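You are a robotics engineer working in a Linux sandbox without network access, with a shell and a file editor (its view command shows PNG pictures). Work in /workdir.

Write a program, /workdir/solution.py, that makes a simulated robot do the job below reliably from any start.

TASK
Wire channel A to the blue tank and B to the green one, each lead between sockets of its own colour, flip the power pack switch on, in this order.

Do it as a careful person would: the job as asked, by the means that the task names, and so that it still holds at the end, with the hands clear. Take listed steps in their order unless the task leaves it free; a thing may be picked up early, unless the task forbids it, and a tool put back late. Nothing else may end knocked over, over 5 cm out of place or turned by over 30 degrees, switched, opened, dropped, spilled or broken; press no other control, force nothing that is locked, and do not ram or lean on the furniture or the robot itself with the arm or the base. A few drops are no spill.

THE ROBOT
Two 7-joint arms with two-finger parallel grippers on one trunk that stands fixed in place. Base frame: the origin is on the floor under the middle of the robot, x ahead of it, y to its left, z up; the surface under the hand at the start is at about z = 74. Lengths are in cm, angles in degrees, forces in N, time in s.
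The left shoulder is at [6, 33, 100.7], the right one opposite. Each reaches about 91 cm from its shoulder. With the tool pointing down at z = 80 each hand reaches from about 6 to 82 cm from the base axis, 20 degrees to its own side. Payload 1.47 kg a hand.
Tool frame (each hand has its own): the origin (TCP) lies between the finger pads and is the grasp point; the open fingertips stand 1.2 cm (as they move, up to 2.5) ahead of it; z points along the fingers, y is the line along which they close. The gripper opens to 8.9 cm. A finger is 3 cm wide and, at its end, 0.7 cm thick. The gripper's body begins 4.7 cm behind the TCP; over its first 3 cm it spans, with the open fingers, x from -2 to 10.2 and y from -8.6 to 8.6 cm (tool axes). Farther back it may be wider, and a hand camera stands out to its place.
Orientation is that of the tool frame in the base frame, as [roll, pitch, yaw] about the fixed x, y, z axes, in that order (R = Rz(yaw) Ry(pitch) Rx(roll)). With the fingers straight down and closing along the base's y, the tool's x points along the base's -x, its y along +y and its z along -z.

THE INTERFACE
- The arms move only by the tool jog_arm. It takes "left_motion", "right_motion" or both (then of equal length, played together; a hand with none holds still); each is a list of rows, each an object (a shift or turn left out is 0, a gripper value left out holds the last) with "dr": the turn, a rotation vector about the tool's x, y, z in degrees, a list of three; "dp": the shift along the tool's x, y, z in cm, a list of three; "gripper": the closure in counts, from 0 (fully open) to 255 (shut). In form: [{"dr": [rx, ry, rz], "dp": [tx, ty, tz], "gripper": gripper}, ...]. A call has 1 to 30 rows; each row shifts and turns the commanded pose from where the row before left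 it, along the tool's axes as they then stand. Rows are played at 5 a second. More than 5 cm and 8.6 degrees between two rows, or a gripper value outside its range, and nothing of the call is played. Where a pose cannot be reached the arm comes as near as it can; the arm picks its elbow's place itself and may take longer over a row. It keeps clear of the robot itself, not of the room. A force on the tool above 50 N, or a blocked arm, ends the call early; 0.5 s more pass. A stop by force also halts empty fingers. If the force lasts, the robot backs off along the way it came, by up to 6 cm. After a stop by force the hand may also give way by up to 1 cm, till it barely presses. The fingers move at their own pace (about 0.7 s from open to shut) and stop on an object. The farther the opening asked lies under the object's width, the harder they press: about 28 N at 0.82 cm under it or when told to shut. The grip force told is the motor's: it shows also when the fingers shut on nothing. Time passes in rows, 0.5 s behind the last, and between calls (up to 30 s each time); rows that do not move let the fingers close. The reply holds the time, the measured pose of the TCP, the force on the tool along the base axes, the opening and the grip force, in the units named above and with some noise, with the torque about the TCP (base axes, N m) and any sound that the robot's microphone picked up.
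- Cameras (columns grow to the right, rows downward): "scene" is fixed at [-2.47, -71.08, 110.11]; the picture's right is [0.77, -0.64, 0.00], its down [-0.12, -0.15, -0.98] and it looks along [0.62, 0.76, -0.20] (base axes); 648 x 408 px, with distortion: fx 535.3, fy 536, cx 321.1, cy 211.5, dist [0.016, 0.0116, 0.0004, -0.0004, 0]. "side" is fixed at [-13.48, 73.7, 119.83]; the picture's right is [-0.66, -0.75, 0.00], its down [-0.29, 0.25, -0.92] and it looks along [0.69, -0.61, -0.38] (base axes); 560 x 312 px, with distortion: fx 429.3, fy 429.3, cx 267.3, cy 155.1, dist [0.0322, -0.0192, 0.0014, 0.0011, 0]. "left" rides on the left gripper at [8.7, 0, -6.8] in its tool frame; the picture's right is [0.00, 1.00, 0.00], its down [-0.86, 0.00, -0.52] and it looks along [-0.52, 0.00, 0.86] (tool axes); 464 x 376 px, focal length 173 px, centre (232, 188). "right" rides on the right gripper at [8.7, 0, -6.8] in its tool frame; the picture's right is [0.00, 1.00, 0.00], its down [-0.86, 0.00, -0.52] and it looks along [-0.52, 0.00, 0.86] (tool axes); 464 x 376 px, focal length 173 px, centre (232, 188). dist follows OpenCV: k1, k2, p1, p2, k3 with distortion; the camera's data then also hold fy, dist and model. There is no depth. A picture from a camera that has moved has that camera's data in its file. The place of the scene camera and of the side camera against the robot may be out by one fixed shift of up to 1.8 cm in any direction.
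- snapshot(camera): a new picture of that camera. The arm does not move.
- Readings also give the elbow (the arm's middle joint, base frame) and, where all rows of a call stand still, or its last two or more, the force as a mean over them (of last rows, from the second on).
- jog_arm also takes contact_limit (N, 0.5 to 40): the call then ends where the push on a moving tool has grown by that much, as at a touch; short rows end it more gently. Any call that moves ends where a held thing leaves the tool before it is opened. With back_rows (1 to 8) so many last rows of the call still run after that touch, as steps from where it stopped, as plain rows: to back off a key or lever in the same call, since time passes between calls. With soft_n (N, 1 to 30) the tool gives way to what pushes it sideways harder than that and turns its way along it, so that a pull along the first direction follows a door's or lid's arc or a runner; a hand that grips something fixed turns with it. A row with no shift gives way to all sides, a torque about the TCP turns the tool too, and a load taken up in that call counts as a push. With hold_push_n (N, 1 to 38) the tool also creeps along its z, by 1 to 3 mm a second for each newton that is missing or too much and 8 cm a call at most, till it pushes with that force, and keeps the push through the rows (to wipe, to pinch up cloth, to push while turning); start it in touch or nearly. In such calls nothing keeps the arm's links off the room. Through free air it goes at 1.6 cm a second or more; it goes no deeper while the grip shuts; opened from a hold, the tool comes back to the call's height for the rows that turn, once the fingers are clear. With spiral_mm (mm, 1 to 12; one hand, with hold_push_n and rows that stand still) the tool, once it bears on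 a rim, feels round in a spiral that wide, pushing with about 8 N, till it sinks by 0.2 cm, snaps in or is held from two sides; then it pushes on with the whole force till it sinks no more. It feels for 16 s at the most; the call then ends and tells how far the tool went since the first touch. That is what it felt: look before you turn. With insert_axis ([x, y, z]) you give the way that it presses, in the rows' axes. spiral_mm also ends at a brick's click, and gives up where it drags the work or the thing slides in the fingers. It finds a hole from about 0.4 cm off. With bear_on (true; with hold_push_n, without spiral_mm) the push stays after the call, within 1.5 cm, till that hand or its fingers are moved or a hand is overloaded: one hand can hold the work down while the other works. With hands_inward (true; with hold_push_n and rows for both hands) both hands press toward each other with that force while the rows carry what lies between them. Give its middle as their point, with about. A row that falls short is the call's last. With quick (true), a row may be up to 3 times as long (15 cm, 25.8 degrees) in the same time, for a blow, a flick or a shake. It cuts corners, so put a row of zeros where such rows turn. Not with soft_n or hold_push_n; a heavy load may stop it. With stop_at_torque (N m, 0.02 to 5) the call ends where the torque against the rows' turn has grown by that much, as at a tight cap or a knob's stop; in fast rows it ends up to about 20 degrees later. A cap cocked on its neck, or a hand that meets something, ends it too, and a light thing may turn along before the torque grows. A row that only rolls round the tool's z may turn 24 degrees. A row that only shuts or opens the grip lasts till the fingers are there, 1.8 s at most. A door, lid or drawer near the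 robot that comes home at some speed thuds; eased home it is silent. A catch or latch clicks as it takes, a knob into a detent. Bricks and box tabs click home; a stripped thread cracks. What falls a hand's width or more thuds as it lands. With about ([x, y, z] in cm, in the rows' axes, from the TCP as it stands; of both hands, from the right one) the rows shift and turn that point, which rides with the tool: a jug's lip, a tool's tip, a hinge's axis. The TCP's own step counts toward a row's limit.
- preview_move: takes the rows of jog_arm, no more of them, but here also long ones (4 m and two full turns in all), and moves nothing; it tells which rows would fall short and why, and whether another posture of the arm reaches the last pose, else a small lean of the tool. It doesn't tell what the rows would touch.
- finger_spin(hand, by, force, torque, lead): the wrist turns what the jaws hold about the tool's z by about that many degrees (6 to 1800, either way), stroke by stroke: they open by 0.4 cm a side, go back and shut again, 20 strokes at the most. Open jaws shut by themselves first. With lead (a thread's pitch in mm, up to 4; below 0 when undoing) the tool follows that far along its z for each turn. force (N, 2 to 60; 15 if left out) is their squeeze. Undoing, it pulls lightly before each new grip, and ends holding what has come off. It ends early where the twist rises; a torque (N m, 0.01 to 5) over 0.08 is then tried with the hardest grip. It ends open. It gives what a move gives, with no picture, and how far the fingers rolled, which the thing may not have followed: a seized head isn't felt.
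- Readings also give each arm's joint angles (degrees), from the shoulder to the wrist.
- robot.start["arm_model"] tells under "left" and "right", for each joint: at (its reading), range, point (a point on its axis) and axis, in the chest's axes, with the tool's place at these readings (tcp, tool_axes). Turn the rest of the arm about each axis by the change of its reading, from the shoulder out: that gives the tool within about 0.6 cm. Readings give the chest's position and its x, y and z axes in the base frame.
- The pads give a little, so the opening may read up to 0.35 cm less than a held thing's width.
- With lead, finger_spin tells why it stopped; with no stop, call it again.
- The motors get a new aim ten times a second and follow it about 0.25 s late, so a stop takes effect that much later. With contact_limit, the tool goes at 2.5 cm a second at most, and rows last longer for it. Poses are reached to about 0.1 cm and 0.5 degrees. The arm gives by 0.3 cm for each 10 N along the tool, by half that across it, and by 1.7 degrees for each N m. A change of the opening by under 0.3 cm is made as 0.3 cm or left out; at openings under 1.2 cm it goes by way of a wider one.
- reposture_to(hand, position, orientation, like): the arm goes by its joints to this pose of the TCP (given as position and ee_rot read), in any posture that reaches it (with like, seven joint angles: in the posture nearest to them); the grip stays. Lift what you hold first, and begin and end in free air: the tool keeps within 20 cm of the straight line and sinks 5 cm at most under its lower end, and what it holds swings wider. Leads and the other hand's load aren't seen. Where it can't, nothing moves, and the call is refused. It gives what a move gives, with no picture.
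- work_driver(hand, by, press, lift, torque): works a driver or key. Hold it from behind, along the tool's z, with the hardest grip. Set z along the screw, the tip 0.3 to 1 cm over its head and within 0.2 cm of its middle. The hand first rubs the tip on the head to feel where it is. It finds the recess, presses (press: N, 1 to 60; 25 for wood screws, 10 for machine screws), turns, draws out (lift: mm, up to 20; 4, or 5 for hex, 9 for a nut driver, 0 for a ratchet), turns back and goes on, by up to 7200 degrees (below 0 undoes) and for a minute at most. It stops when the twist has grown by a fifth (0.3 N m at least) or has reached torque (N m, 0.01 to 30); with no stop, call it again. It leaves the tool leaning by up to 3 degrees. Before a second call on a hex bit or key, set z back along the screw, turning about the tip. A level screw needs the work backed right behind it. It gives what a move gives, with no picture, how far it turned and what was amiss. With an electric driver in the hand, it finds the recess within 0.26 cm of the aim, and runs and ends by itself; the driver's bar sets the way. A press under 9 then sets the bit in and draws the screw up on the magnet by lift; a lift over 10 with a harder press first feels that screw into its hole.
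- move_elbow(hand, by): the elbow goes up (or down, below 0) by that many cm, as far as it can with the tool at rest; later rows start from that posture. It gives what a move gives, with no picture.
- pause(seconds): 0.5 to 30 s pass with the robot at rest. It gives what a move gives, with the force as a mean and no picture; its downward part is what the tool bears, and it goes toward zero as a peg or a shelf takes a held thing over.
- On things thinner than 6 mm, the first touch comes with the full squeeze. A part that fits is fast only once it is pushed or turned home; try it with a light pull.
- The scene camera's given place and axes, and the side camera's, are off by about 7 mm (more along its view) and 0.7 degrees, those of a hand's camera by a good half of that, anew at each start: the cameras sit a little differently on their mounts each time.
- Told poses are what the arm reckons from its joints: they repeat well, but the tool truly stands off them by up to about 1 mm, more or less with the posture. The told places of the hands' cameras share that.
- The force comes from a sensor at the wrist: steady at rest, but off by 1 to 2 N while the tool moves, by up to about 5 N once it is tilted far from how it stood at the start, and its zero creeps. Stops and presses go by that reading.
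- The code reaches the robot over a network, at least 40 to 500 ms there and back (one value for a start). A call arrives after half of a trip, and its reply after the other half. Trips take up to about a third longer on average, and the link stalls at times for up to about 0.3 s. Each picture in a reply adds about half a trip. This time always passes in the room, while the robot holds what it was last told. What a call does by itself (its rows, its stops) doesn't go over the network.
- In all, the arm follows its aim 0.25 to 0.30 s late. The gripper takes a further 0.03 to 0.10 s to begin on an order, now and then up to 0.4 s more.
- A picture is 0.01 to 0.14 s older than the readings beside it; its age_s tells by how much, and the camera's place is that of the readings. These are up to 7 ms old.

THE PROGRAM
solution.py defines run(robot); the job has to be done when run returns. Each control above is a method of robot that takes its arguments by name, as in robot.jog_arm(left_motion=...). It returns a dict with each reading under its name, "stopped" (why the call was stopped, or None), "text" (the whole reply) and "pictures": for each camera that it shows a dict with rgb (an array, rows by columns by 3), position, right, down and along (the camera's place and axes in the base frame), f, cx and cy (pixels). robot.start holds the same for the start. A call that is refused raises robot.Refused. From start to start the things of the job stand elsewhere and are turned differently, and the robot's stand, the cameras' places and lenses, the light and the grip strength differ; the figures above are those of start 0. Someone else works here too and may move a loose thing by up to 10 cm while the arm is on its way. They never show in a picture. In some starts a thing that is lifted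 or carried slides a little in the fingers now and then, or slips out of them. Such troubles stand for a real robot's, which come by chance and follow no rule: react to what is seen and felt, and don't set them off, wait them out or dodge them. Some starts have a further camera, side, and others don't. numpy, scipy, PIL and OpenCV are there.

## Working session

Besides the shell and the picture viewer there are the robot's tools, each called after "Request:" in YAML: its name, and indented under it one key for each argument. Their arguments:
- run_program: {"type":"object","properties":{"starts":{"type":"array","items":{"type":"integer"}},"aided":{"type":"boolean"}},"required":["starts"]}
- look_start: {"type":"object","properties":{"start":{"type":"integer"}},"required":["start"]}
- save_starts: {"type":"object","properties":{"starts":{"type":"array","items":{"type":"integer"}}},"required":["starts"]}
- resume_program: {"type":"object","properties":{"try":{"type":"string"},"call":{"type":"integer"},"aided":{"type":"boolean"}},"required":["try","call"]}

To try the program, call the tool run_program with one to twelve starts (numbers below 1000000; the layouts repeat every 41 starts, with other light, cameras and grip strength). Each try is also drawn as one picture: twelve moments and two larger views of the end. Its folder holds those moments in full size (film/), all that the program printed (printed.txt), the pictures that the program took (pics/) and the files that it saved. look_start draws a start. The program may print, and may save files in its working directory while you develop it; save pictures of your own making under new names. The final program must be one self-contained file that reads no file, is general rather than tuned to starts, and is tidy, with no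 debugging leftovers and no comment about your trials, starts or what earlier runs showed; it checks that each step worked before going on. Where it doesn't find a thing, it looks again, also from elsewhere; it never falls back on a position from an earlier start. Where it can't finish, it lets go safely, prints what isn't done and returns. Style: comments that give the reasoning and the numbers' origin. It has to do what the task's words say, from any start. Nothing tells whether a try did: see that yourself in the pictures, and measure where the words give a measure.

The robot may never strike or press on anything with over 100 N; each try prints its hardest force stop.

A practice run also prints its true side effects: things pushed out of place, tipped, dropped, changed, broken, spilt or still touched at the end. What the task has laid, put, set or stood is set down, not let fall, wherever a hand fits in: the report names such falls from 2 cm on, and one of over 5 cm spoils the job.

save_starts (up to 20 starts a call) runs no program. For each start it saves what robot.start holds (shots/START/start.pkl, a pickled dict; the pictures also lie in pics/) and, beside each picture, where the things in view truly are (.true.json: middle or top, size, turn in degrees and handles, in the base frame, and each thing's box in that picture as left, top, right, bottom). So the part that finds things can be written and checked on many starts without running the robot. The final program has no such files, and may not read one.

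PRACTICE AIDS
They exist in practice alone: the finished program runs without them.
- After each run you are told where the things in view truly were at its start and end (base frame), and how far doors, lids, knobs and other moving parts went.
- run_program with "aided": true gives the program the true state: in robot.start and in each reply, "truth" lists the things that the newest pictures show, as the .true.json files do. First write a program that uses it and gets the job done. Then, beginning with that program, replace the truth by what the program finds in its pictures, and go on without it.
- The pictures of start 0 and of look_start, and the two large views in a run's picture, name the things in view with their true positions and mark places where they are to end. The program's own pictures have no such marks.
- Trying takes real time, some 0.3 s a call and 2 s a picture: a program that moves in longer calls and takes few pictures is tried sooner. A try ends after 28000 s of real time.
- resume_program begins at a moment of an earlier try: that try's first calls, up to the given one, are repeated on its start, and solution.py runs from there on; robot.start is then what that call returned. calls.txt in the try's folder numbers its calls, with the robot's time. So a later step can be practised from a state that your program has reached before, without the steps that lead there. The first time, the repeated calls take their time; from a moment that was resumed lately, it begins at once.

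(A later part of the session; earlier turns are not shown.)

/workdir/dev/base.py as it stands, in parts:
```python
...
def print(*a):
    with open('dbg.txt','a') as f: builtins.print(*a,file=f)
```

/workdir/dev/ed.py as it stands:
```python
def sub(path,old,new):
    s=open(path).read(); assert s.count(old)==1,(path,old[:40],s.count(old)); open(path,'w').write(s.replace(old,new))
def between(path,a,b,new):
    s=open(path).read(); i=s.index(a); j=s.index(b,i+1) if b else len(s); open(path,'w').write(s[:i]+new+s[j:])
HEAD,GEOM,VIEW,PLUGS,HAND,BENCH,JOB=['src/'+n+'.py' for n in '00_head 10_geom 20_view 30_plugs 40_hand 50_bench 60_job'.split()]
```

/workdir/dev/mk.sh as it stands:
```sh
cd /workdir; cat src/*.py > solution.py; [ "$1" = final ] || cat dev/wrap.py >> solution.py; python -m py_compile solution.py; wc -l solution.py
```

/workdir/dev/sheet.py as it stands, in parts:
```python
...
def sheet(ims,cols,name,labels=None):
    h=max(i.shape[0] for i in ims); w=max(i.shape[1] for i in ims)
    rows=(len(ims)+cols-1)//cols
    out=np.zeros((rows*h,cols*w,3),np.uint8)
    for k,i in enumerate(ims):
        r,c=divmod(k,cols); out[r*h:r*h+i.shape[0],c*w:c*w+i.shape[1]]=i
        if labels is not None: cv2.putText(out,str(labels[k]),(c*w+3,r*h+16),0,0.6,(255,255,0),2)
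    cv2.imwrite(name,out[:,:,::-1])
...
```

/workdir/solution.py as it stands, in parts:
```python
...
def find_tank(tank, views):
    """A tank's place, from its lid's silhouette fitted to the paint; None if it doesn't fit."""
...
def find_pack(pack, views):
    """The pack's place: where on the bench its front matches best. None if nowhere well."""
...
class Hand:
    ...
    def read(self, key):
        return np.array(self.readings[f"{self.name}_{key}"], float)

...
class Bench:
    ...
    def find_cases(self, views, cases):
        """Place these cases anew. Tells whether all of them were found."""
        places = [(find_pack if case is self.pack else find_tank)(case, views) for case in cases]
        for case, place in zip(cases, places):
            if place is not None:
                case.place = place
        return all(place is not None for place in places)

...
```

View /workdir/view/a.png

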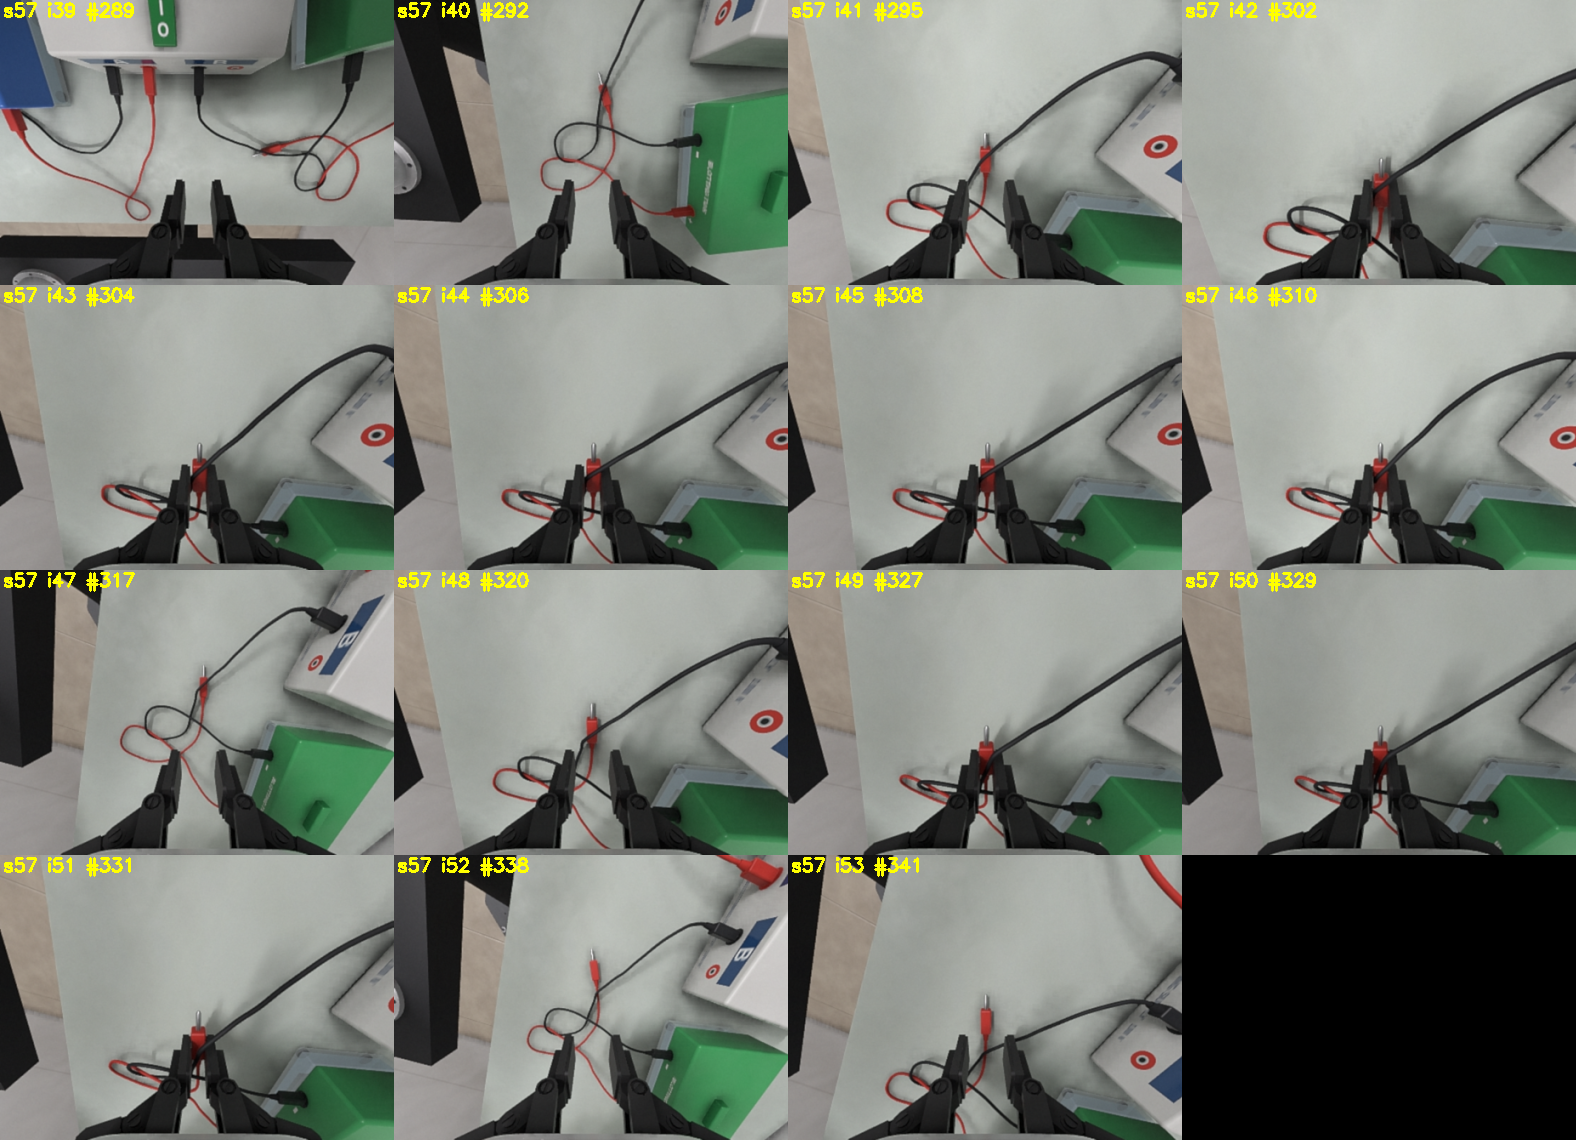

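```bash
cd /workdir && sh dev/mk.sh final; awk 'length>100{print FILENAME": "FNR}' solution.py; python -m pyflakes solution.py 2>&1 | head; grep -nE "open\(|pickle|truth|dbg|print\(" solution.py; grep -niE "#.*\b(trial|start [0-9]|run[s]? showed|earlier|seed)\b" solution.py; python - <<'E'
import ast,re,collections
s=open('solution.py').read();t=ast.parse(s)
names=set()
for n in ast.walk(t):
    if isinstance(n,(ast.FunctionDef,ast.ClassDef)): names.add(n.name)
    elif isinstance(n,ast.Name) and isinstance(n.ctx,ast.Store): names.add(n.id)
    elif isinstance(n,ast.Attribute) and isinstance(n.ctx,ast.Store): names.add(n.attr)
    elif isinstance(n,ast.alias): names.add(n.asname or n.name)
    elif isinstance(n,ast.arg): names.add(n.arg)
used={n.id for n in ast.walk(t) if isinstance(n,ast.Name) and isinstance(n.ctx,ast.Load)}|{n.attr for n in ast.walk(t) if isinstance(n,ast.Attribute) and isinstance(n.ctx,ast.Load)}
print('unused',sorted(names-used))
for f in ast.walk(t):
    if isinstance(f,ast.FunctionDef):
        st={n.id for n in ast.walk(f) if isinstance(n,ast.Name) and isinstance(n.ctx,ast.Store)}|{a.arg for a in f.args.args}
        ld={n.id for n in ast.walk(f) if isinstance(n,ast.Name) and isinstance(n.ctx,ast.Load)}
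        if st-ld-{'_'}: print(f.name,st-ld)
E
```

```text
1601 solution.py
python3.13: No module named pyflakes
1598:            print("Done:", steps.pop(0)[0])
1600:        print(f"Stopped: {trouble}. Not done:", ", ".join(name for name, _ in steps))
unused ['_', '__init__']
find_pack {'pack'}
```

```bash
cd /workdir && cat src/20_view.py
```

```text
# ---------------------------------------------------------------- pictures

# The hand camera as specified: its place, and the columns right, down and along.
CAMERA_PLACE = np.array([8.65, 0.0, -6.8])
CAMERA_AXES = Rotation.from_euler("xyz", [-31.15, 0, 90], degrees=True).as_matrix()

# Straight pieces of one open finger's outline (tool frame), with a count of samples.
# Walking along them in the picture, the dark finger is on the right.
FINGER_EDGES = [((1.499, -5.211, 0.201), (1.513, -5.194, 0.950), 6),
                ((1.455, -5.020, 1.118), (1.454, -4.720, 1.118), 3),
                ((1.100, -4.492, 1.142), (-1.100, -4.492, 1.133), 12),
                ((-1.380, -4.432, 0.799), (-1.412, -4.446, -2.001), 16),
                ((1.050, -6.969, -4.244), (1.018, -6.372, -3.613), 12)]


class Camera:
    """A hand's pinhole camera. error is its mount's shift and turn, in its own axes."""

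    def __init__(self, picture):
        self.focal = picture["f"]
        self.centre = np.array([picture["cx"], picture["cy"]]) - 0.5    # in pixel indices
        self.error = np.zeros(6)

    def mount(self):
        turn = Rotation.from_rotvec(self.error[3:], degrees=True).as_matrix()
        return CAMERA_PLACE + CAMERA_AXES @ self.error[:3], CAMERA_AXES @ turn

    def project(self, points):
        """Pixels of points given in the tool frame."""
        place, axes = self.mount()
        seen = (points - place) @ axes
        return self.focal * seen[..., :2] / np.maximum(seen[..., 2:], 0.5) + self.centre

    def finger_outline(self, shifts=0.0):
        """Pixels on both open fingers' outlines, and the outward normals there."""
        points = np.concatenate([np.linspace(a, b, n) for a, b, n in FINGER_EDGES])
        ways = np.concatenate([[np.subtract(b, a)] * n for a, b, n in FINGER_EDGES])
        points = np.r_[points, points * [1, -1, 1]] - shifts
        pixels = self.project(points)
        ways = self.project(points + 0.01 * np.r_[ways, ways * [-1, 1, -1]]) - pixels
        ways /= np.linalg.norm(ways, axis=-1, keepdims=True)
        return pixels, ways[..., ::-1] * [1, -1]

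    def search_mount(self, rgb):
        """Shift the mount to where the fingers' outline has most contrast, coarse to fine."""
        grey = np.log(rgb.max(2) + np.float32(20))
        for step, count, reach in ((0.15, 12, 3.0), (0.04, 5, 1.5)):
            smooth = cv2.GaussianBlur(grey, (0, 0), reach / 2)
            line = step * np.arange(-count, count + 1)
            shifts = box(line, line, line)
            pixels, normals = self.finger_outline((shifts @ CAMERA_AXES.T)[:, None])
            outside, inside = (sample(smooth, pixels + s * normals) for s in (reach, -reach))
            self.error[:3] += shifts[np.minimum(outside - inside, 1.0).mean(1).argmax()]

    def finger_edges(self, rgb):
        """The outline as seen, to a fraction of a pixel, and which samples are sound."""
        pixels, normals = self.finger_outline()
        steps = np.arange(-4, 4.01, 0.25)
        lines = pixels[:, None] + steps[:, None] * normals[:, None]
        grey = cv2.GaussianBlur(rgb.mean(2), (0, 0), 0.7)
        slope = np.gradient(sample(grey, lines, order=3), axis=1)
        weight = np.clip(slope - slope.max(1, keepdims=True) / 2, 1e-9, None)
        found = pixels + (weight @ steps / weight.sum(1))[:, None] * normals
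        return found, (slope.max(1) > 2) & within(rgb, pixels, 4)


def sample(image, pixels, order=1):
    return map_coordinates(image, [pixels[..., 1], pixels[..., 0]], order=order, mode="nearest")


def within(image, pixels, margin=0):
    size = np.array(image.shape[1::-1])
    return ((pixels >= margin) & (pixels <= size - 1 - margin)).all(-1)


def disc(diameter):
    size = int(diameter) | 1
    return cv2.getStructuringElement(cv2.MORPH_ELLIPSE, (size, size))


def tint(rgb, colour):
    """How strongly pixels are red, green or blue: near 0 for grey, about 0.2 for the paints."""
    red, green, blue = np.moveaxis(rgb.astype(np.float32), -1, 0)
    excess = {"red": red - np.maximum(green, blue), "green": green - np.maximum(red, blue),
              "blue": blue - (red + green) / 2}[colour]
    return excess / (red + green + blue + 30)    # the 30 quiets the grain in dark places


class View:
    """A hand camera's picture, with the tool's frame at that moment."""

    def __init__(self, camera, rgb, tcp, axes, opening):
        self.camera, self.rgb, self.tcp, self.axes, self.opening = camera, rgb, tcp, axes, opening

    def eye(self):
        return self.tcp + self.axes @ self.camera.mount()[0]

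    def project(self, points):
        return self.camera.project((points - self.tcp) @ self.axes)

    def drop(self, pixels, z):
        """Where the rays through these pixels meet the level plane at height z."""
        flat = (np.asarray(pixels, float) - self.camera.centre) / self.camera.focal
        rays = np.insert(flat, 2, 1.0, axis=-1) @ (self.axes @ self.camera.mount()[1]).T
        eye = self.eye()
        return eye + rays * (z - eye[2]) / np.minimum(rays[..., 2:], -0.05)

    def clear(self):
        """Mask of the pixels that the gripper does not cover."""
        mask = np.ones(self.rgb.shape[:2], np.uint8)
        for part in gripper_parts(self.opening):
            outline = self.camera.project(part).round().astype(np.int32)
            cv2.fillConvexPoly(mask, cv2.convexHull(outline), 0)
        return cv2.erode(mask, disc(5), borderValue=0)

    def unwarp(self, points, image=None):
        """The picture, or a mask of its size, sampled at a 2D grid of points in space."""
        image = self.rgb if image is None else image
        pixels = self.project(points).astype(np.float32)
        return cv2.remap(image.astype(np.float32), pixels, None, cv2.INTER_LINEAR)


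def plane(origin, across, down, columns, rows):
    """A grid of points in space: origin + column * across + row * down."""
    return origin + columns[None, :, None] * across + rows[:, None, None] * down


# ---------------------------------------------------------------- finding the cases

def paint_edge(view, colour):
    """Pixels on the edge of the largest patch of a paint, but not where something cuts it off."""
    paint = tint(cv2.GaussianBlur(view.rgb, (0, 0), 0.8), colour)
    mask = np.uint8(paint > np.median(paint) + 0.06)    # the median is the camera's colour cast
    mask = cv2.morphologyEx(cv2.morphologyEx(mask, cv2.MORPH_CLOSE, disc(7)),    # cables, letters
                            cv2.MORPH_OPEN, disc(7))
    contours = cv2.findContours(mask, cv2.RETR_EXTERNAL, cv2.CHAIN_APPROX_NONE)[0]
    pixels = max(contours, key=cv2.contourArea, default=np.zeros((0, 1, 2), int))[:, 0]
    return pixels[sample(cv2.erode(view.clear(), disc(3)), pixels, order=0) > 0]


def find_tank(tank, views):
    """A tank's place, from its lid's silhouette fitted to the paint; None if it doesn't fit."""
    view, edge = max(((view, paint_edge(view, tank.name)) for view in views),
                     key=lambda item: len(item[1]))
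    outline = view.drop(edge, TABLE + tank.size[2])[:, :2]
    if len(edge) < 100 or cv2.contourArea(outline.astype(np.float32)) < 150:    # a lid has 260 cm2
        return None

    def misfit(place):
        return hull_distance(view.project(tank.corners(place, LID_BOTTOM)), edge)

    limits = np.array([np.inf, np.inf, 80])     # the sockets face the robot
    fit = min((least_squares(misfit, [*outline.mean(0) - 5 * ahead(yaw)[:2], yaw],
                             bounds=(-limits, limits), loss="cauchy") for yaw in (-40, 0, 40)),
              key=lambda result: result.cost)
    return fit.x if np.median(np.abs(fit.fun)) < 2.5 else None


def pack_front():
    """Points on the pack (own axes) and their colours: labels, rings and rocker on grey."""
    front = box((0,), np.arange(-9.9, 10, 0.6), SOCKET_Z + np.arange(-1.5, 4, 0.6))
    top = box(np.arange(1, 4, 0.6), np.arange(-3, 3.1, 0.6), (ROCKER_Z,))
    points = np.r_[front, top]
    left, above = points[:, 1], points[:, 2] - SOCKET_Z
    colours = np.full(points.shape, 1.0, np.float32)
    colours[(np.abs(np.abs(left) - 5) < 3.5) & (np.abs(above - 2.6) < 1)] = 0.35, 0.5, 0.75
    colours[(points[:, 0] > 0) & (np.abs(left) < 1)] = 0.3, 0.8, 0.4
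    for _, colour, middle in PACK_SOCKETS:
        ring = np.hypot(left - middle, above) < RING_OUTER
        colours[ring] = (1, 0.45, 0.45) if colour == "red" else 0.4
    return points, colours


def find_pack(pack, views):
    """The pack's place: where on the bench its front matches best. None if nowhere well."""
    points, colours = pack_front()
    masks = [view.clear() for view in views]

    def match(spots, yaw):
        front = spots[:, None] + points @ level_axes(yaw)
        total, weight = 0.0, 0.3        # the 0.3 counts against a front that is barely seen
        for view, mask in zip(views, masks):
            shown = view.unwarp(front, mask) * ((spots - view.eye()) @ ahead(yaw) > 6)[:, None]
            total += shown.mean(1) * correlation(view.unwarp(front), colours, shown[..., None])
            weight += shown.mean(1)
        return total / weight

    def mismatch(place):
        return -match(np.array([[place[0], place[1], 0]]), place[2])[0]

    spots = box(range(38, 82), range(-26, 27), (0,))
    guesses = [np.r_[spots[match(spots, yaw).argmax(), :2], yaw] for yaw in range(-36, 37, 6)]
    place, cost = min((refine(mismatch, guess, [0.5, 0.5, 3]) for guess in guesses),
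                      key=lambda result: result[1])
    return place if cost < -0.5 else None


def correlation(seen, model, weight):
    """Weighted normalised correlation over the last two axes: points and channels."""
    weight = weight + np.float32(1e-6)
    seen, model = (a - (a * weight).sum(-2, keepdims=True) / weight.sum(-2, keepdims=True)
                   for a in (seen, model))
    both, first, second = ((a * b * weight).sum((-1, -2))
                           for a, b in ((seen, model), (seen, seen), (model, model)))
    return both / np.sqrt(first * second + 1e-9)


def refine(cost, guess, steps):
    """The nearest minimum of a cost, and its value."""
    simplex = np.r_[np.zeros((1, len(steps))), np.eye(len(steps))]
    fit = minimize(lambda scaled: cost(guess + scaled * steps), simplex[0], method="Nelder-Mead",
                   options={"initial_simplex": simplex, "xatol": 0.05, "fatol": 1e-3})
    return guess + fit.x * steps, fit.fun


def find_ring(view, socket, reach):
    """The pixel of an empty socket's middle, within reach of where it is expected, or None."""
    yaw, step, radius = socket.case.place[2], 0.04, RING_OUTER + 0.2
    sight = socket.mouth() - view.eye()
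    if sight @ ahead(yaw) < 0.2 * np.linalg.norm(sight):    # the front is seen edge-on
        return None
    half, margin = int(radius / step), int(reach / step)
    line = step * np.arange(-half - margin, half + margin + 1)
    front = plane(socket.mouth(), ahead(yaw - 90), -UP, line, line)
    rgb = view.unwarp(front)
    # Red and black rings both lack green and blue; the fronts all have one of them.
    light = rgb[..., 1] + rgb[..., 2]
    away = np.hypot(*np.meshgrid(line[margin:-margin], line[margin:-margin]))
    ring = (away < RING_OUTER) & (away > RING_INNER)
    model = cv2.GaussianBlur(1 - (ring | (away < HOLE)).astype(np.float32), (0, 0), 1.5)
    scores = cv2.matchTemplate(light, model, cv2.TM_CCOEFF_NORMED,
                               mask=(away < radius).astype(np.float32))
    shown = cv2.matchTemplate(view.unwarp(front, view.clear()), ring.astype(np.float32),
                              cv2.TM_CCORR) / ring.sum()
    scores = np.where((shown > 0.97) & np.isfinite(scores), scores, 0)
    row, column = np.unravel_index(scores.argmax(), scores.shape)
    if scores[row, column] < 0.6 or not 0 < min(row, column) <= max(row, column) < 2 * margin:
        return None
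    paint = rgb[row:row + len(ring), column:column + len(ring)][ring].mean(0)
    if (tint(paint, "red") > 0.06) != (socket.colour == "red"):
        return None
    return view.project(front[row + half, column + half])


def find_heading(view, socket, mouth):
    """A case's heading: that of the plane through a socket on which its edges lie most level."""
    _, width, height = socket.case.size
    lefts = np.arange(0.5 - width / 2, width / 2 - 0.5, 0.2) - socket.left
    ups = np.arange(-1, height + 1, 0.05) + TABLE - SOCKET_Z
    clear = view.clear()

    def sharpness(yaw):
        front = plane(mouth, ahead(yaw + 90), UP, lefts, ups)
        shown = view.unwarp(front, clear)[..., None] > 0.99
        steps = np.diff(np.log(view.unwarp(front) + 20), axis=0) * shown[1:] * shown[:-1]
        return np.sum(steps.sum(1) ** 2)

    return max(socket.case.place[2] + np.arange(-10, 10, 0.2), key=sharpness)


def align(view, socket):
    """Correct a case's place by an empty socket's ring. Tells whether the view shows it."""
    case, before = socket.case, socket.case.place
    # Seen steeply from above, a ring that stands a little farther off seems far higher up.
    for farther in (0, 1, -0.8, 2.2):
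        case.place = before + farther * ahead(before[2])
        pixel = find_ring(view, socket, 2.0)
        if pixel is not None:
            mouth = view.drop(pixel, SOCKET_Z)
            yaw = find_heading(view, socket, mouth)
            case.place = np.r_[(mouth - socket.left * ahead(yaw + 90))[:2], yaw]
            return True
    case.place = before
    return False


def calibrate(camera, views, cases=()):
    """Fit a camera's mount, and the cases' places, to its open-handed views.

    The fingers fix the mount's shift. Rings seen from several sides fix its turn.
    """
    for reach in (1.2, 0.5):
        edges = [camera.finger_edges(view.rgb) for view in views]
        rings = [(view, socket, find_ring(view, socket, reach))
                 for view in views for case in cases for socket in case.sockets]
        rings = [ring for ring in rings if ring[2] is not None]
        before = np.array([case.place for case in cases]).reshape(-1, 3)

        def misfit(values):
            camera.error, bloom, places = values[:6].copy(), values[6], values[7:].reshape(-1, 3)
            for case, place in zip(cases, places):
                case.place = place.copy()
            pixels, normals = camera.finger_outline()
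            # Each term is divided by its scatter; bloom is how far light eats into dark edges.
            return np.concatenate(
                [(((pixels - found) * normals).sum(1) + bloom)[sound] / 0.4
                 for found, sound in edges]
                + [(view.project(socket.mouth()) - pixel) / 0.4 for view, socket, pixel in rings]
                + [camera.error[3:] / 0.3, [bloom / 0.15], ((places - before) / [1, 1, 3]).ravel()])

        misfit(least_squares(misfit, np.r_[camera.error, 0, before.ravel()], loss="soft_l1").x)
```

```bash
cd /workdir && python - <<'E'
exec(open('dev/ed.py').read())
sub(VIEW,'def find_pack(pack, views):','def find_pack(views):')
sub(BENCH,'''        places = [(find_pack if case is self.pack else find_tank)(case, views) for case in cases]
''','''        places = [find_pack(views) if case is self.pack else find_tank(case, views)
                  for case in cases]
''')
E
sh dev/mk.sh final; cp solution.py dev/final_a.py; md5sum solution.py
```

```text
1602 solution.py
9a74bb173d368a5cacd23f8e8554d13e  solution.py
```

Request:
run_program:
  starts: [29,30,31,32,33,34]

```text
start 29: the program ran to its end; ended at 656 s after 393 calls; force stops 0; side effects: none; picture: runs/049_start29/film.png
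truly, at the start (base frame, cm): red lead middle [45.2, 13.5, 74.2]; red plug middle [46.8, -0.4, 74.6], turned 79.0 degrees; red plug middle [51.7, -1.2, 74.6], turned 90.0 degrees; black lead middle [49.0, 27.5, 74.2]; black plug middle [48.4, 11.7, 74.6], turned 92.0 degrees; black plug middle [53.3, 12.3, 74.6], turned 95.0 degrees; black lead middle [31.3, -26.9, 73.0]; black plug middle [38.5, -13.0, 74.6], turned -68.0 degrees; black plug middle [42.5, -16.0, 74.6], turned 30.0 degrees; red lead middle [62.7, -26.2, 74.2]; red plug middle [51.6, -14.9, 74.6], turned 131.0 degrees; red plug middle [55.7, -12.0, 74.6], turned 121.0 degrees; power pack switch middle [69.2, -0.3, 83.4], turned to -12.0 degrees (shut -12.0, open 12.0)
truly, at the end (base frame, cm): red lead middle [49.7, 9.2, 75.9]; red plug middle [61.0, 16.8, 78.8], turned -159.0 degrees; red plug middle [65.9, 2.9, 78.8], turned -175.0 degrees; black lead middle [50.2, 15.1, 76.3]; black plug middle [59.2, 28.7, 78.8], turned 171.0 degrees; black plug middle [66.1, 7.0, 78.8], turned -95.0 degrees; black lead middle [50.4, -9.7, 76.1]; black plug middle [62.2, -20.7, 78.8], turned -90.0 degrees; black plug middle [65.5, -2.9, 78.8], turned 69.0 degrees; red lead middle [59.2, -23.9, 75.5]; red plug middle [58.6, -32.2, 78.8], turned -113.0 degrees; red plug middle [65.3, -7.1, 78.8], turned 98.0 degrees; power pack switch middle [69.3, -0.3, 83.4], turned to 12.0 degrees (shut -12.0, open 12.0); green blotting tank middle [67.3, -28.7, 79.3], turned -108.0 degrees; blue blotting tank middle [67.2, 23.8, 79.3], turned -81.0 degrees
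truly, parts that move: power pack switch turns from -12 (shut) to 12 (open) degrees: -12 at the start, -12 to 12 on the way, 12 at the end
Done: finding the things
Done: wiring channel A to the blue tank
Done: wiring channel B to the green tank
Done: switching the power pack on

start 30: the program ran to its end; ended at 527 s after 344 calls; force stops 0; side effects: none; picture: runs/049_start30/film.png
truly, at the start (base frame, cm): red lead middle [26.1, 11.2, 74.2]; red plug middle [25.6, -4.7, 74.6], turned 98.0 degrees; red plug middle [30.5, -4.1, 74.6], turned 100.0 degrees; black lead middle [39.9, 8.4, 74.2]; black plug middle [40.9, -7.4, 74.6], turned 106.0 degrees; black plug middle [45.8, -6.3, 74.6], turned 100.0 degrees; black lead middle [28.5, -32.0, 74.2]; black plug middle [25.5, -16.5, 74.6], turned 99.0 degrees; black plug middle [30.5, -16.3, 74.6], turned 86.0 degrees; red lead middle [43.1, -33.7, 74.2]; red plug middle [44.2, -18.3, 74.6], turned 94.0 degrees; red plug middle [49.1, -18.8, 74.6], turned 77.0 degrees; power pack switch middle [54.8, -10.3, 83.4], turned to -12.0 degrees (shut -12.0, open 12.0); green blotting tank middle [54.2, -36.1, 79.3], turned -103.0 degrees; blue blotting tank middle [56.1, 12.6, 79.3], turned -90.0 degrees; power pack middle [61.4, -10.5, 78.6], turned -92.0 degrees
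truly, at the end (base frame, cm): red lead middle [36.2, 0.6, 76.1]; red plug middle [48.9, 6.5, 78.8], turned 171.0 degrees; red plug middle [51.4, -7.3, 78.8], turned 125.0 degrees; black lead middle [37.6, 6.4, 76.3]; black plug middle [48.8, 18.5, 78.8], turned 175.0 degrees; black plug middle [51.5, -3.1, 78.8], turned 119.0 degrees; black lead middle [36.1, -20.7, 76.1]; black plug middle [48.5, -28.6, 78.8], turned -45.0 degrees; black plug middle [51.2, -13.1, 78.8], turned -31.0 degrees; red lead middle [36.1, -26.5, 76.3]; red plug middle [45.8, -40.3, 78.8], turned 38.0 degrees; red plug middle [51.0, -17.3, 78.8], turned 42.0 degrees; power pack switch middle [54.9, -10.3, 83.4], turned to 12.0 degrees (shut -12.0, open 12.0); green blotting tank middle [54.2, -36.1, 79.3], turned -103.0 degrees; blue blotting tank middle [56.1, 12.6, 79.3], turned -90.0 degrees
truly, parts that move: power pack switch turns from -12 (shut) to 12 (open) degrees: -12 at the start, -12 to 12 on the way, 12 at the end
Done: finding the things
Done: wiring channel A to the blue tank
Done: wiring channel B to the green tank
Done: switching the power pack on

start 31: the program ran to its end; ended at 588 s after 352 calls; force stops 0; side effects: none; picture: runs/049_start31/film.png
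truly, at the start (base frame, cm): red lead middle [44.3, 40.4, 74.2]; red plug middle [42.2, 24.6, 74.6], turned 93.0 degrees; red plug middle [47.2, 24.8, 74.6], turned 95.0 degrees; black lead middle [57.9, 31.0, 74.2]; black plug middle [53.3, 16.6, 74.6], turned 69.0 degrees; black plug middle [57.9, 14.8, 74.6], turned 70.0 degrees; black lead middle [51.9, -17.5, 74.4]; black plug middle [39.9, -6.3, 74.6], turned 123.0 degrees; black plug middle [44.8, -4.0, 74.6], turned -39.0 degrees; red lead middle [54.5, -14.1, 74.3]; red plug middle [51.1, 1.5, 74.6], turned 150.0 degrees; red plug middle [56.1, 1.5, 74.6], turned 154.0 degrees; power pack switch middle [68.6, 5.4, 83.4], turned to -12.0 degrees (shut -12.0, open 12.0)
truly, at the end (base frame, cm): red lead middle [56.0, 18.5, 76.4]; red plug middle [71.7, 22.4, 78.8], turned 115.0 degrees; red plug middle [65.4, 8.5, 78.8], turned -115.0 degrees; black lead middle [53.5, 23.7, 75.9]; black plug middle [66.8, 33.3, 78.8], turned -164.0 degrees; black plug middle [65.7, 12.7, 78.8], turned 155.0 degrees; black lead middle [51.7, -7.2, 76.1]; black plug middle [65.0, -15.9, 78.8], turned -1.0 degrees; black plug middle [64.9, 2.8, 78.8], turned 55.0 degrees; red lead middle [61.3, -18.7, 76.0]; red plug middle [67.3, -27.7, 78.8], turned 85.0 degrees; red plug middle [64.5, -1.4, 78.8], turned 56.0 degrees; power pack switch middle [68.7, 5.3, 83.4], turned to 12.0 degrees (shut -12.0, open 12.0)
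truly, parts that move: power pack switch turns from -12 (shut) to 12 (open) degrees: -12 at the start, -12 to 12 on the way, 12 at the end
Done: finding the things
Done: wiring channel A to the blue tank
Done: wiring channel B to the green tank
Done: switching the power pack on

start 32: the program ran to its end; ended at 821 s after 369 calls; force stops 0; side effects: none; picture: runs/049_start32/film.png
truly, at the start (base frame, cm): red lead middle [39.5, 28.0, 74.2]; red plug middle [35.8, 12.6, 74.6], turned 87.0 degrees; red plug middle [40.8, 12.2, 74.6], turned 89.0 degrees; black lead middle [50.1, 13.1, 74.2]; black plug middle [42.9, -1.1, 74.6], turned 76.0 degrees; black plug middle [47.7, -2.6, 74.6], turned 70.0 degrees; black lead middle [25.1, -20.1, 71.9]; black plug middle [31.4, -6.1, 74.6], turned -120.0 degrees; black plug middle [35.5, -8.9, 74.6], turned -97.0 degrees; red lead middle [48.8, -35.5, 74.2]; red plug middle [42.5, -20.9, 74.6], turned 107.0 degrees; red plug middle [47.3, -19.7, 74.6], turned 99.0 degrees; power pack switch middle [57.0, -5.7, 83.4], turned to -12.0 degrees (shut -12.0, open 12.0); blue blotting tank middle [67.4, 19.1, 79.3], turned -64.0 degrees; power pack middle [63.6, -6.2, 78.6], turned -95.0 degrees
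truly, at the end (base frame, cm): red lead middle [47.6, 11.5, 75.5]; red plug middle [63.6, 10.5, 78.8], turned 117.0 degrees; red plug middle [51.8, 1.1, 74.6], turned 11.0 degrees; black lead middle [43.7, 13.3, 76.2]; black plug middle [58.3, 21.3, 78.8], turned 130.0 degrees; black plug middle [54.0, 1.7, 78.8], turned -94.0 degrees; black lead middle [25.1, -20.1, 71.9]; black plug middle [31.4, -6.1, 74.6], turned -120.0 degrees; black plug middle [35.5, -8.9, 74.6], turned -97.0 degrees; red lead middle [48.8, -35.5, 74.2]; red plug middle [42.5, -20.9, 74.6], turned 107.0 degrees; red plug middle [47.3, -19.7, 74.6], turned 99.0 degrees; power pack switch middle [57.0, -5.7, 83.4], turned to -12.0 degrees (shut -12.0, open 12.0); green blotting tank middle [57.6, -32.8, 79.3], turned -95.0 degrees
truly, parts that move: power pack switch turns from -12 (shut) to 12 (open) degrees: -12 at the start, -12 to -12 on the way, -12 at the end
Done: finding the things
Stopped: the red plug would not go home at A. Not done: wiring channel A to the blue tank, wiring channel B to the green tank, switching the power pack on

start 33: the program ran to its end; ended at 569 s after 344 calls; force stops 0; side effects: none; picture: runs/049_start33/film.png
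truly, at the start (base frame, cm): red lead middle [40.6, 40.4, 74.2]; red plug middle [36.9, 25.0, 74.6], turned 87.0 degrees; red plug middle [41.9, 24.6, 74.6], turned 90.0 degrees; black lead middle [45.6, 21.2, 74.2]; black plug middle [45.2, 5.0, 74.6], turned 111.0 degrees; black plug middle [49.9, 6.7, 74.6], turned 111.0 degrees; black lead middle [40.0, -14.0, 74.2]; black plug middle [34.8, 1.0, 74.6], turned 107.0 degrees; black plug middle [39.7, 1.9, 74.6], turned 94.0 degrees; red lead middle [53.8, -24.9, 74.2]; red plug middle [49.9, -10.1, 74.6], turned 116.0 degrees; red plug middle [54.7, -8.7, 74.6], turned 98.0 degrees; power pack switch middle [62.1, 5.6, 83.4], turned to -12.0 degrees (shut -12.0, open 12.0)
truly, at the end (base frame, cm): red lead middle [50.0, 20.1, 76.2]; red plug middle [66.4, 23.3, 78.8], turned 170.0 degrees; red plug middle [58.5, 8.3, 78.8], turned 138.0 degrees; black lead middle [50.6, 25.5, 76.1]; black plug middle [65.9, 35.3, 78.8], turned 128.0 degrees; black plug middle [58.3, 12.5, 78.8], turned 121.0 degrees; black lead middle [44.6, -5.9, 76.1]; black plug middle [58.1, -13.7, 78.8], turned 50.0 degrees; black plug middle [58.7, 2.5, 78.8], turned 113.0 degrees; red lead middle [46.0, -13.6, 76.1]; red plug middle [58.0, -25.7, 78.8], turned 42.0 degrees; red plug middle [58.9, -1.7, 78.8], turned -8.0 degrees; power pack switch middle [62.2, 5.6, 83.4], turned to 12.0 degrees (shut -12.0, open 12.0); green blotting tank middle [65.3, -19.8, 79.3], turned -91.0 degrees
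truly, parts that move: power pack switch turns from -12 (shut) to 12 (open) degrees: -12 at the start, -12 to 12 on the way, 12 at the end
Done: finding the things
Done: wiring channel A to the blue tank
Done: wiring channel B to the green tank
Done: switching the power pack on

start 34: the program ran to its end; ended at 593 s after 364 calls; force stops 0; side effects: none; picture: runs/049_start34/film.png
truly, at the start (base frame, cm): red lead middle [44.2, 16.1, 74.2]; red plug middle [44.7, 0.2, 74.6], turned 102.0 degrees; red plug middle [49.6, 1.2, 74.6], turned 104.0 degrees; black lead middle [54.6, 15.3, 74.2]; black plug middle [56.3, -0.5, 74.6], turned 109.0 degrees; black plug middle [61.1, 0.8, 74.6], turned 103.0 degrees; black lead middle [54.0, -23.4, 74.2]; black plug middle [46.6, -9.5, 74.6], turned 114.0 degrees; black plug middle [51.3, -7.8, 74.6], turned 110.0 degrees; red lead middle [58.4, -40.2, 74.3]; red plug middle [55.1, -24.6, 74.6], turned -84.0 degrees; red plug middle [59.9, -24.6, 74.6], turned 54.0 degrees; power pack switch middle [67.8, -9.9, 83.4], turned to -12.0 degrees (shut -12.0, open 12.0)
truly, at the end (base frame, cm): red lead middle [52.0, 3.8, 76.1]; red plug middle [66.4, 11.3, 78.8], turned 173.0 degrees; red plug middle [64.6, -6.8, 78.8], turned 115.0 degrees; black lead middle [55.1, 11.9, 76.2]; black plug middle [68.2, 23.2, 78.8], turned 177.0 degrees; black plug middle [64.9, -2.6, 78.8], turned 118.0 degrees; black lead middle [55.5, -23.6, 76.0]; black plug middle [71.4, -29.3, 78.8], turned 40.0 degrees; black plug middle [64.1, -12.6, 78.8], turned 20.0 degrees; red lead middle [53.3, -28.8, 76.2]; red plug middle [67.3, -40.6, 78.8], turned 52.0 degrees; red plug middle [63.8, -16.8,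 78.8], turned 54.0 degrees; power pack switch middle [68.0, -9.9, 83.4], turned to 12.0 degrees (shut -12.0, open 12.0)
truly, parts that move: power pack switch turns from -12 (shut) to 12 (open) degrees: -12 at the start, -12 to 12 on the way, 12 at the end
Done: finding the things
Done: wiring channel A to the blue tank
Done: wiring channel B to the green tank
Done: switching the power pack on
```

```bash
cd /workdir; ls runs/049_start32 ; ls runs/049_start32/pics | grep png | tr '\n' ' '; head -5 runs/049_start32/calls.txt | cut -c1-200; cat dev/sheet.py
```

```text
calls.txt
film
film.png
pics
printed.txt
solution.py
000_left.png 000_right.png 000_scene.png 000_side.png 001_left.png 002_right.png 004_left.png 007_right.png 010_left.png 012_right.png 017_left.png 021_left.png 030_left.png 056_left.png 060_left.png 063_left.png 072_left.png 097_left.png 101_left.png 105_left.png 114_left.png 138_left.png 142_left.png 151_left.png 153_left.png 155_left.png 157_left.png 160_left.png 162_left.png 171_left.png 173_left.png 175_left.png 177_left.png 180_left.png 182_left.png 190_left.png 193_left.png 195_left.png 197_left.png 199_left.png 201_left.png 209_left.png 212_left.png 214_left.png 216_left.png 218_left.png 220_left.png 228_left.png 231_left.png 233_left.png 235_left.png 237_left.png 239_left.png 247_left.png 249_left.png 251_left.png 254_left.png 256_left.png 258_left.png 270_left.png 272_left.png 275_left.png 277_left.png 279_left.png 281_left.png 289_left.png 291_left.png 293_left.png 295_left.png 297_left.png 299_left.png 307_left.png 309_left.png 311_left.png 313_left.png 316_left.png 318_left.png 326_left.png 328_left.png 330_left.png 332_left.png 334_left.png 336_left.png 344_left.png 346_left.png 348_left.png 350_left.png 352_left.png 355_left.png 362_left.png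 364_left.png 366_left.png 368_left.png 371_left.png 373_left.png 380_left.png 382_left.png 384_left.png 387_left.png 389_left.png 391_left.png 398_left.png 401_left.png 403_left.png 405_left.png 407_left.png 409_left.png 1 0.1 s snapshot
2 0.8 s snapshot
3 3.1 s jog_arm
4 3.2 s snapshot
5 5.4 s jog_arm
import sys,pickle,cv2,numpy as np
def sheet(ims,cols,name,labels=None):
    h=max(i.shape[0] for i in ims); w=max(i.shape[1] for i in ims)
    rows=(len(ims)+cols-1)//cols
    out=np.zeros((rows*h,cols*w,3),np.uint8)
    for k,i in enumerate(ims):
        r,c=divmod(k,cols); out[r*h:r*h+i.shape[0],c*w:c*w+i.shape[1]]=i
        if labels is not None: cv2.putText(out,str(labels[k]),(c*w+3,r*h+16),0,0.6,(255,255,0),2)
    cv2.imwrite(name,out[:,:,::-1])
if __name__=='__main__':
    cam=sys.argv[1]; st=list(map(int,sys.argv[3:]))
    sheet([pickle.load(open(f'shots/{s}/start.pkl','rb'))['pictures'][cam]['rgb'] for s in st],3 if cam=='scene' else 4,sys.argv[2],st)
```

```bash
cd /workdir && cat > dev/raw.py <<'E'
import sys,cv2,glob
sys.path.insert(0,'/workdir/dev')
from sheet import sheet
sc,cols,run=float(sys.argv[1]),int(sys.argv[2]),sys.argv[3]
F=[glob.glob('runs/%s/pics/%03d_*.png'%(run,int(n)))[0] for n in sys.argv[4:]]
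sheet([cv2.resize(cv2.imread(f)[:335,:,::-1],None,fx=sc,fy=sc,interpolation=cv2.INTER_CUBIC if sc>1 else cv2.INTER_AREA) for f in F],cols,'view/a.png',sys.argv[4:])
E
python dev/raw.py 0.85 4 049_start32 4 56 97 114 138 142 151 153 155 157 160 162 171 173 175 177 190 193 195 209
```

```text
(no output)
```

View /workdir/view/a.png

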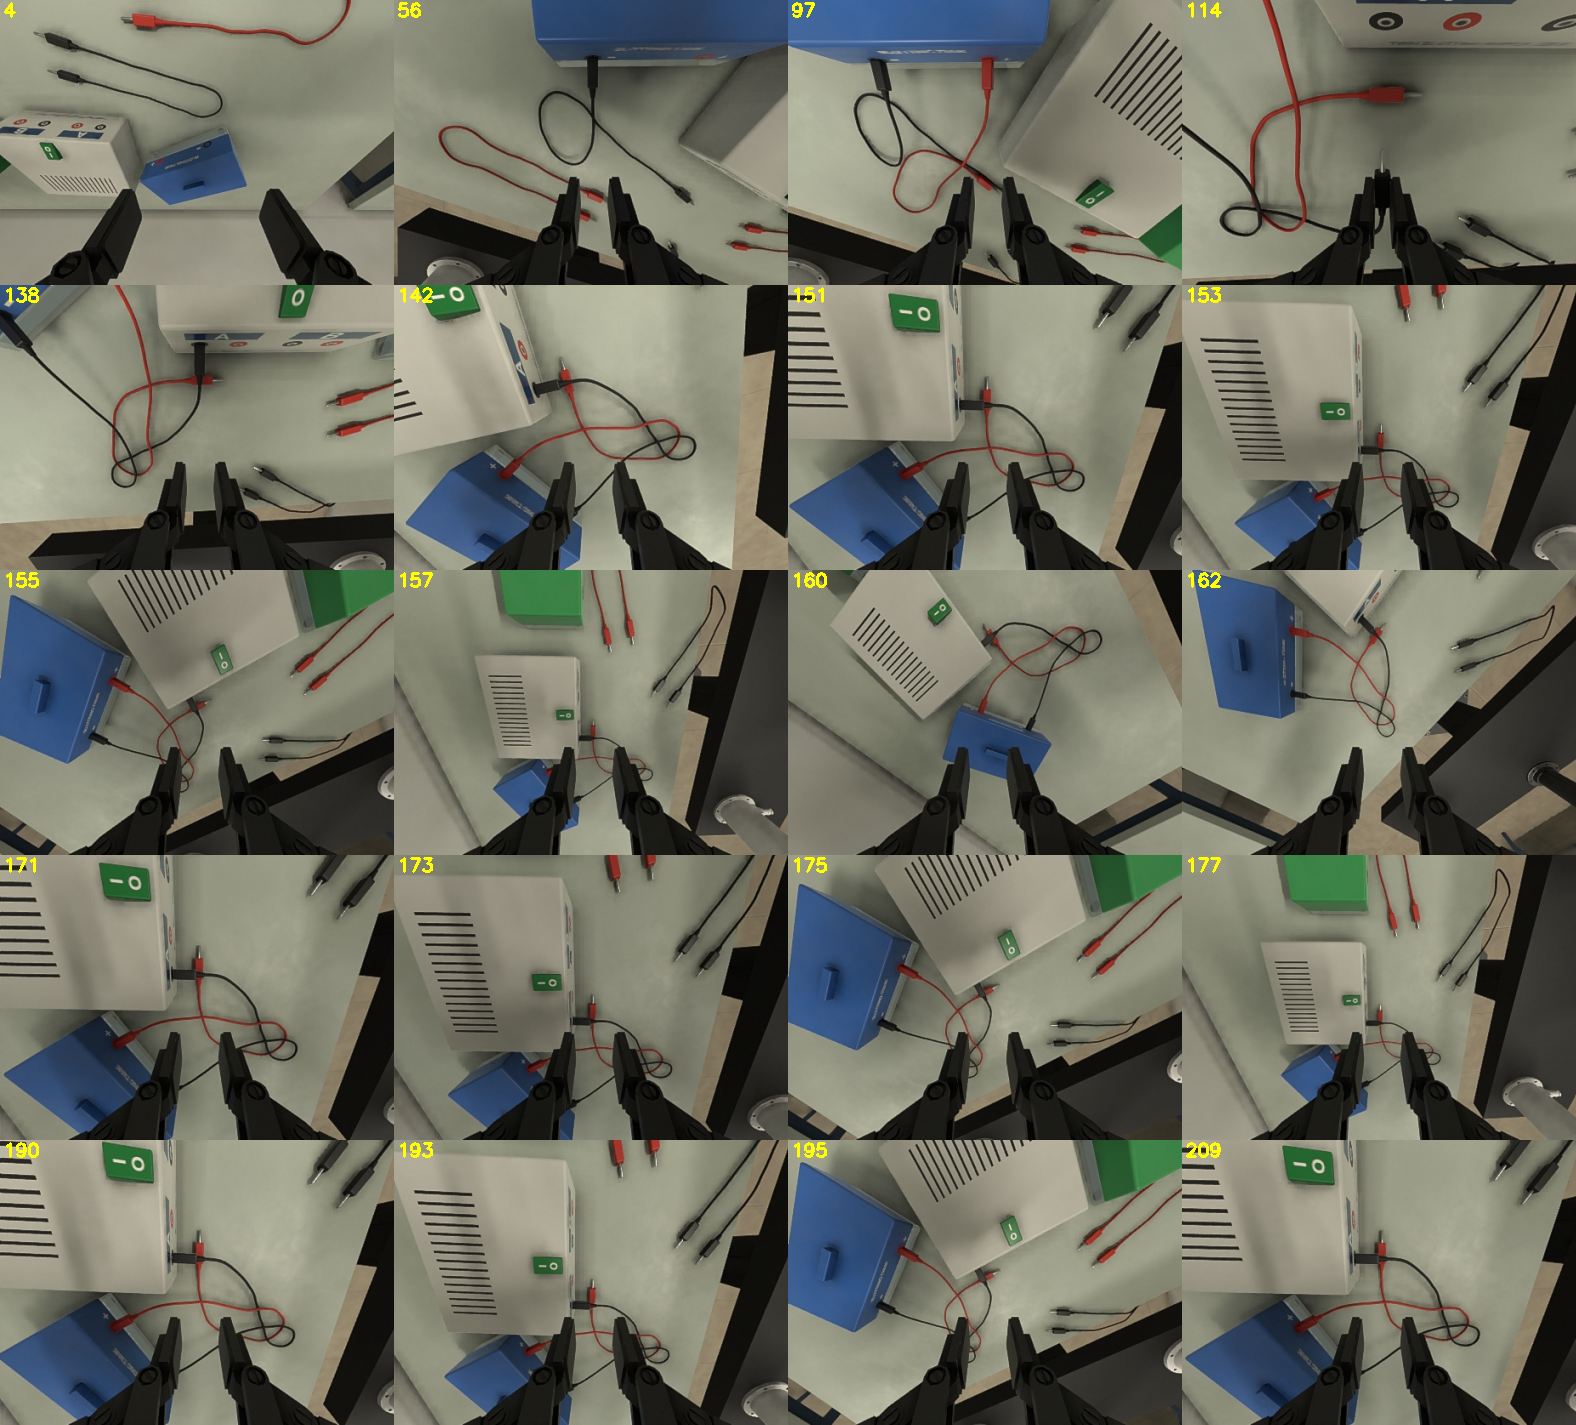

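```bash
cd /workdir && python dev/raw.py 1.7 2 049_start32 72 101 105 114; sed -n 95,150p runs/049_start32/calls.txt | tr '\n' ';' | cut -c1-1500
```

```text
95 158.5 s jog_arm;96 159.3 s jog_arm;97 160.2 s jog_arm;98 161.0 s jog_arm;99 161.8 s jog_arm;100 162.7 s jog_arm;101 163.5 s jog_arm;102 164.4 s jog_arm;103 165.2 s jog_arm;104 166.1 s jog_arm;105 166.9 s jog_arm;106 167.8 s jog_arm;107 168.6 s jog_arm;108 169.4 s jog_arm;109 170.3 s jog_arm;110 171.1 s jog_arm;111 171.9 s jog_arm;112 173.4 s jog_arm;113 174.5 s jog_arm;114 178.1 s jog_arm;115 179.5 s jog_arm;116 179.6 s snapshot;117 180.7 s jog_arm;118 184.4 s jog_arm;119 184.5 s snapshot;120 191.8 s jog_arm;121 195.7 s jog_arm;122 200.0 s jog_arm;123 204.0 s jog_arm;124 205.3 s jog_arm;125 208.7 s jog_arm;126 208.8 s snapshot;127 210.6 s jog_arm;128 210.8 s snapshot;129 214.2 s jog_arm;130 214.4 s snapshot;131 218.0 s jog_arm;132 218.1 s snapshot;133 221.0 s jog_arm;134 221.1 s snapshot;135 225.4 s jog_arm;136 225.5 s snapshot;137 233.4 s jog_arm;138 235.7 s jog_arm;139 240.3 s jog_arm;140 244.6 s jog_arm;141 245.9 s jog_arm;142 249.3 s jog_arm;143 249.4 s snapshot;144 251.6 s jog_arm;145 251.8 s snapshot;146 255.2 s jog_arm;147 255.3 s snapshot;148 258.8 s jog_arm;149 258.9 s snapshot;150 261.8 s jog_arm;
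```

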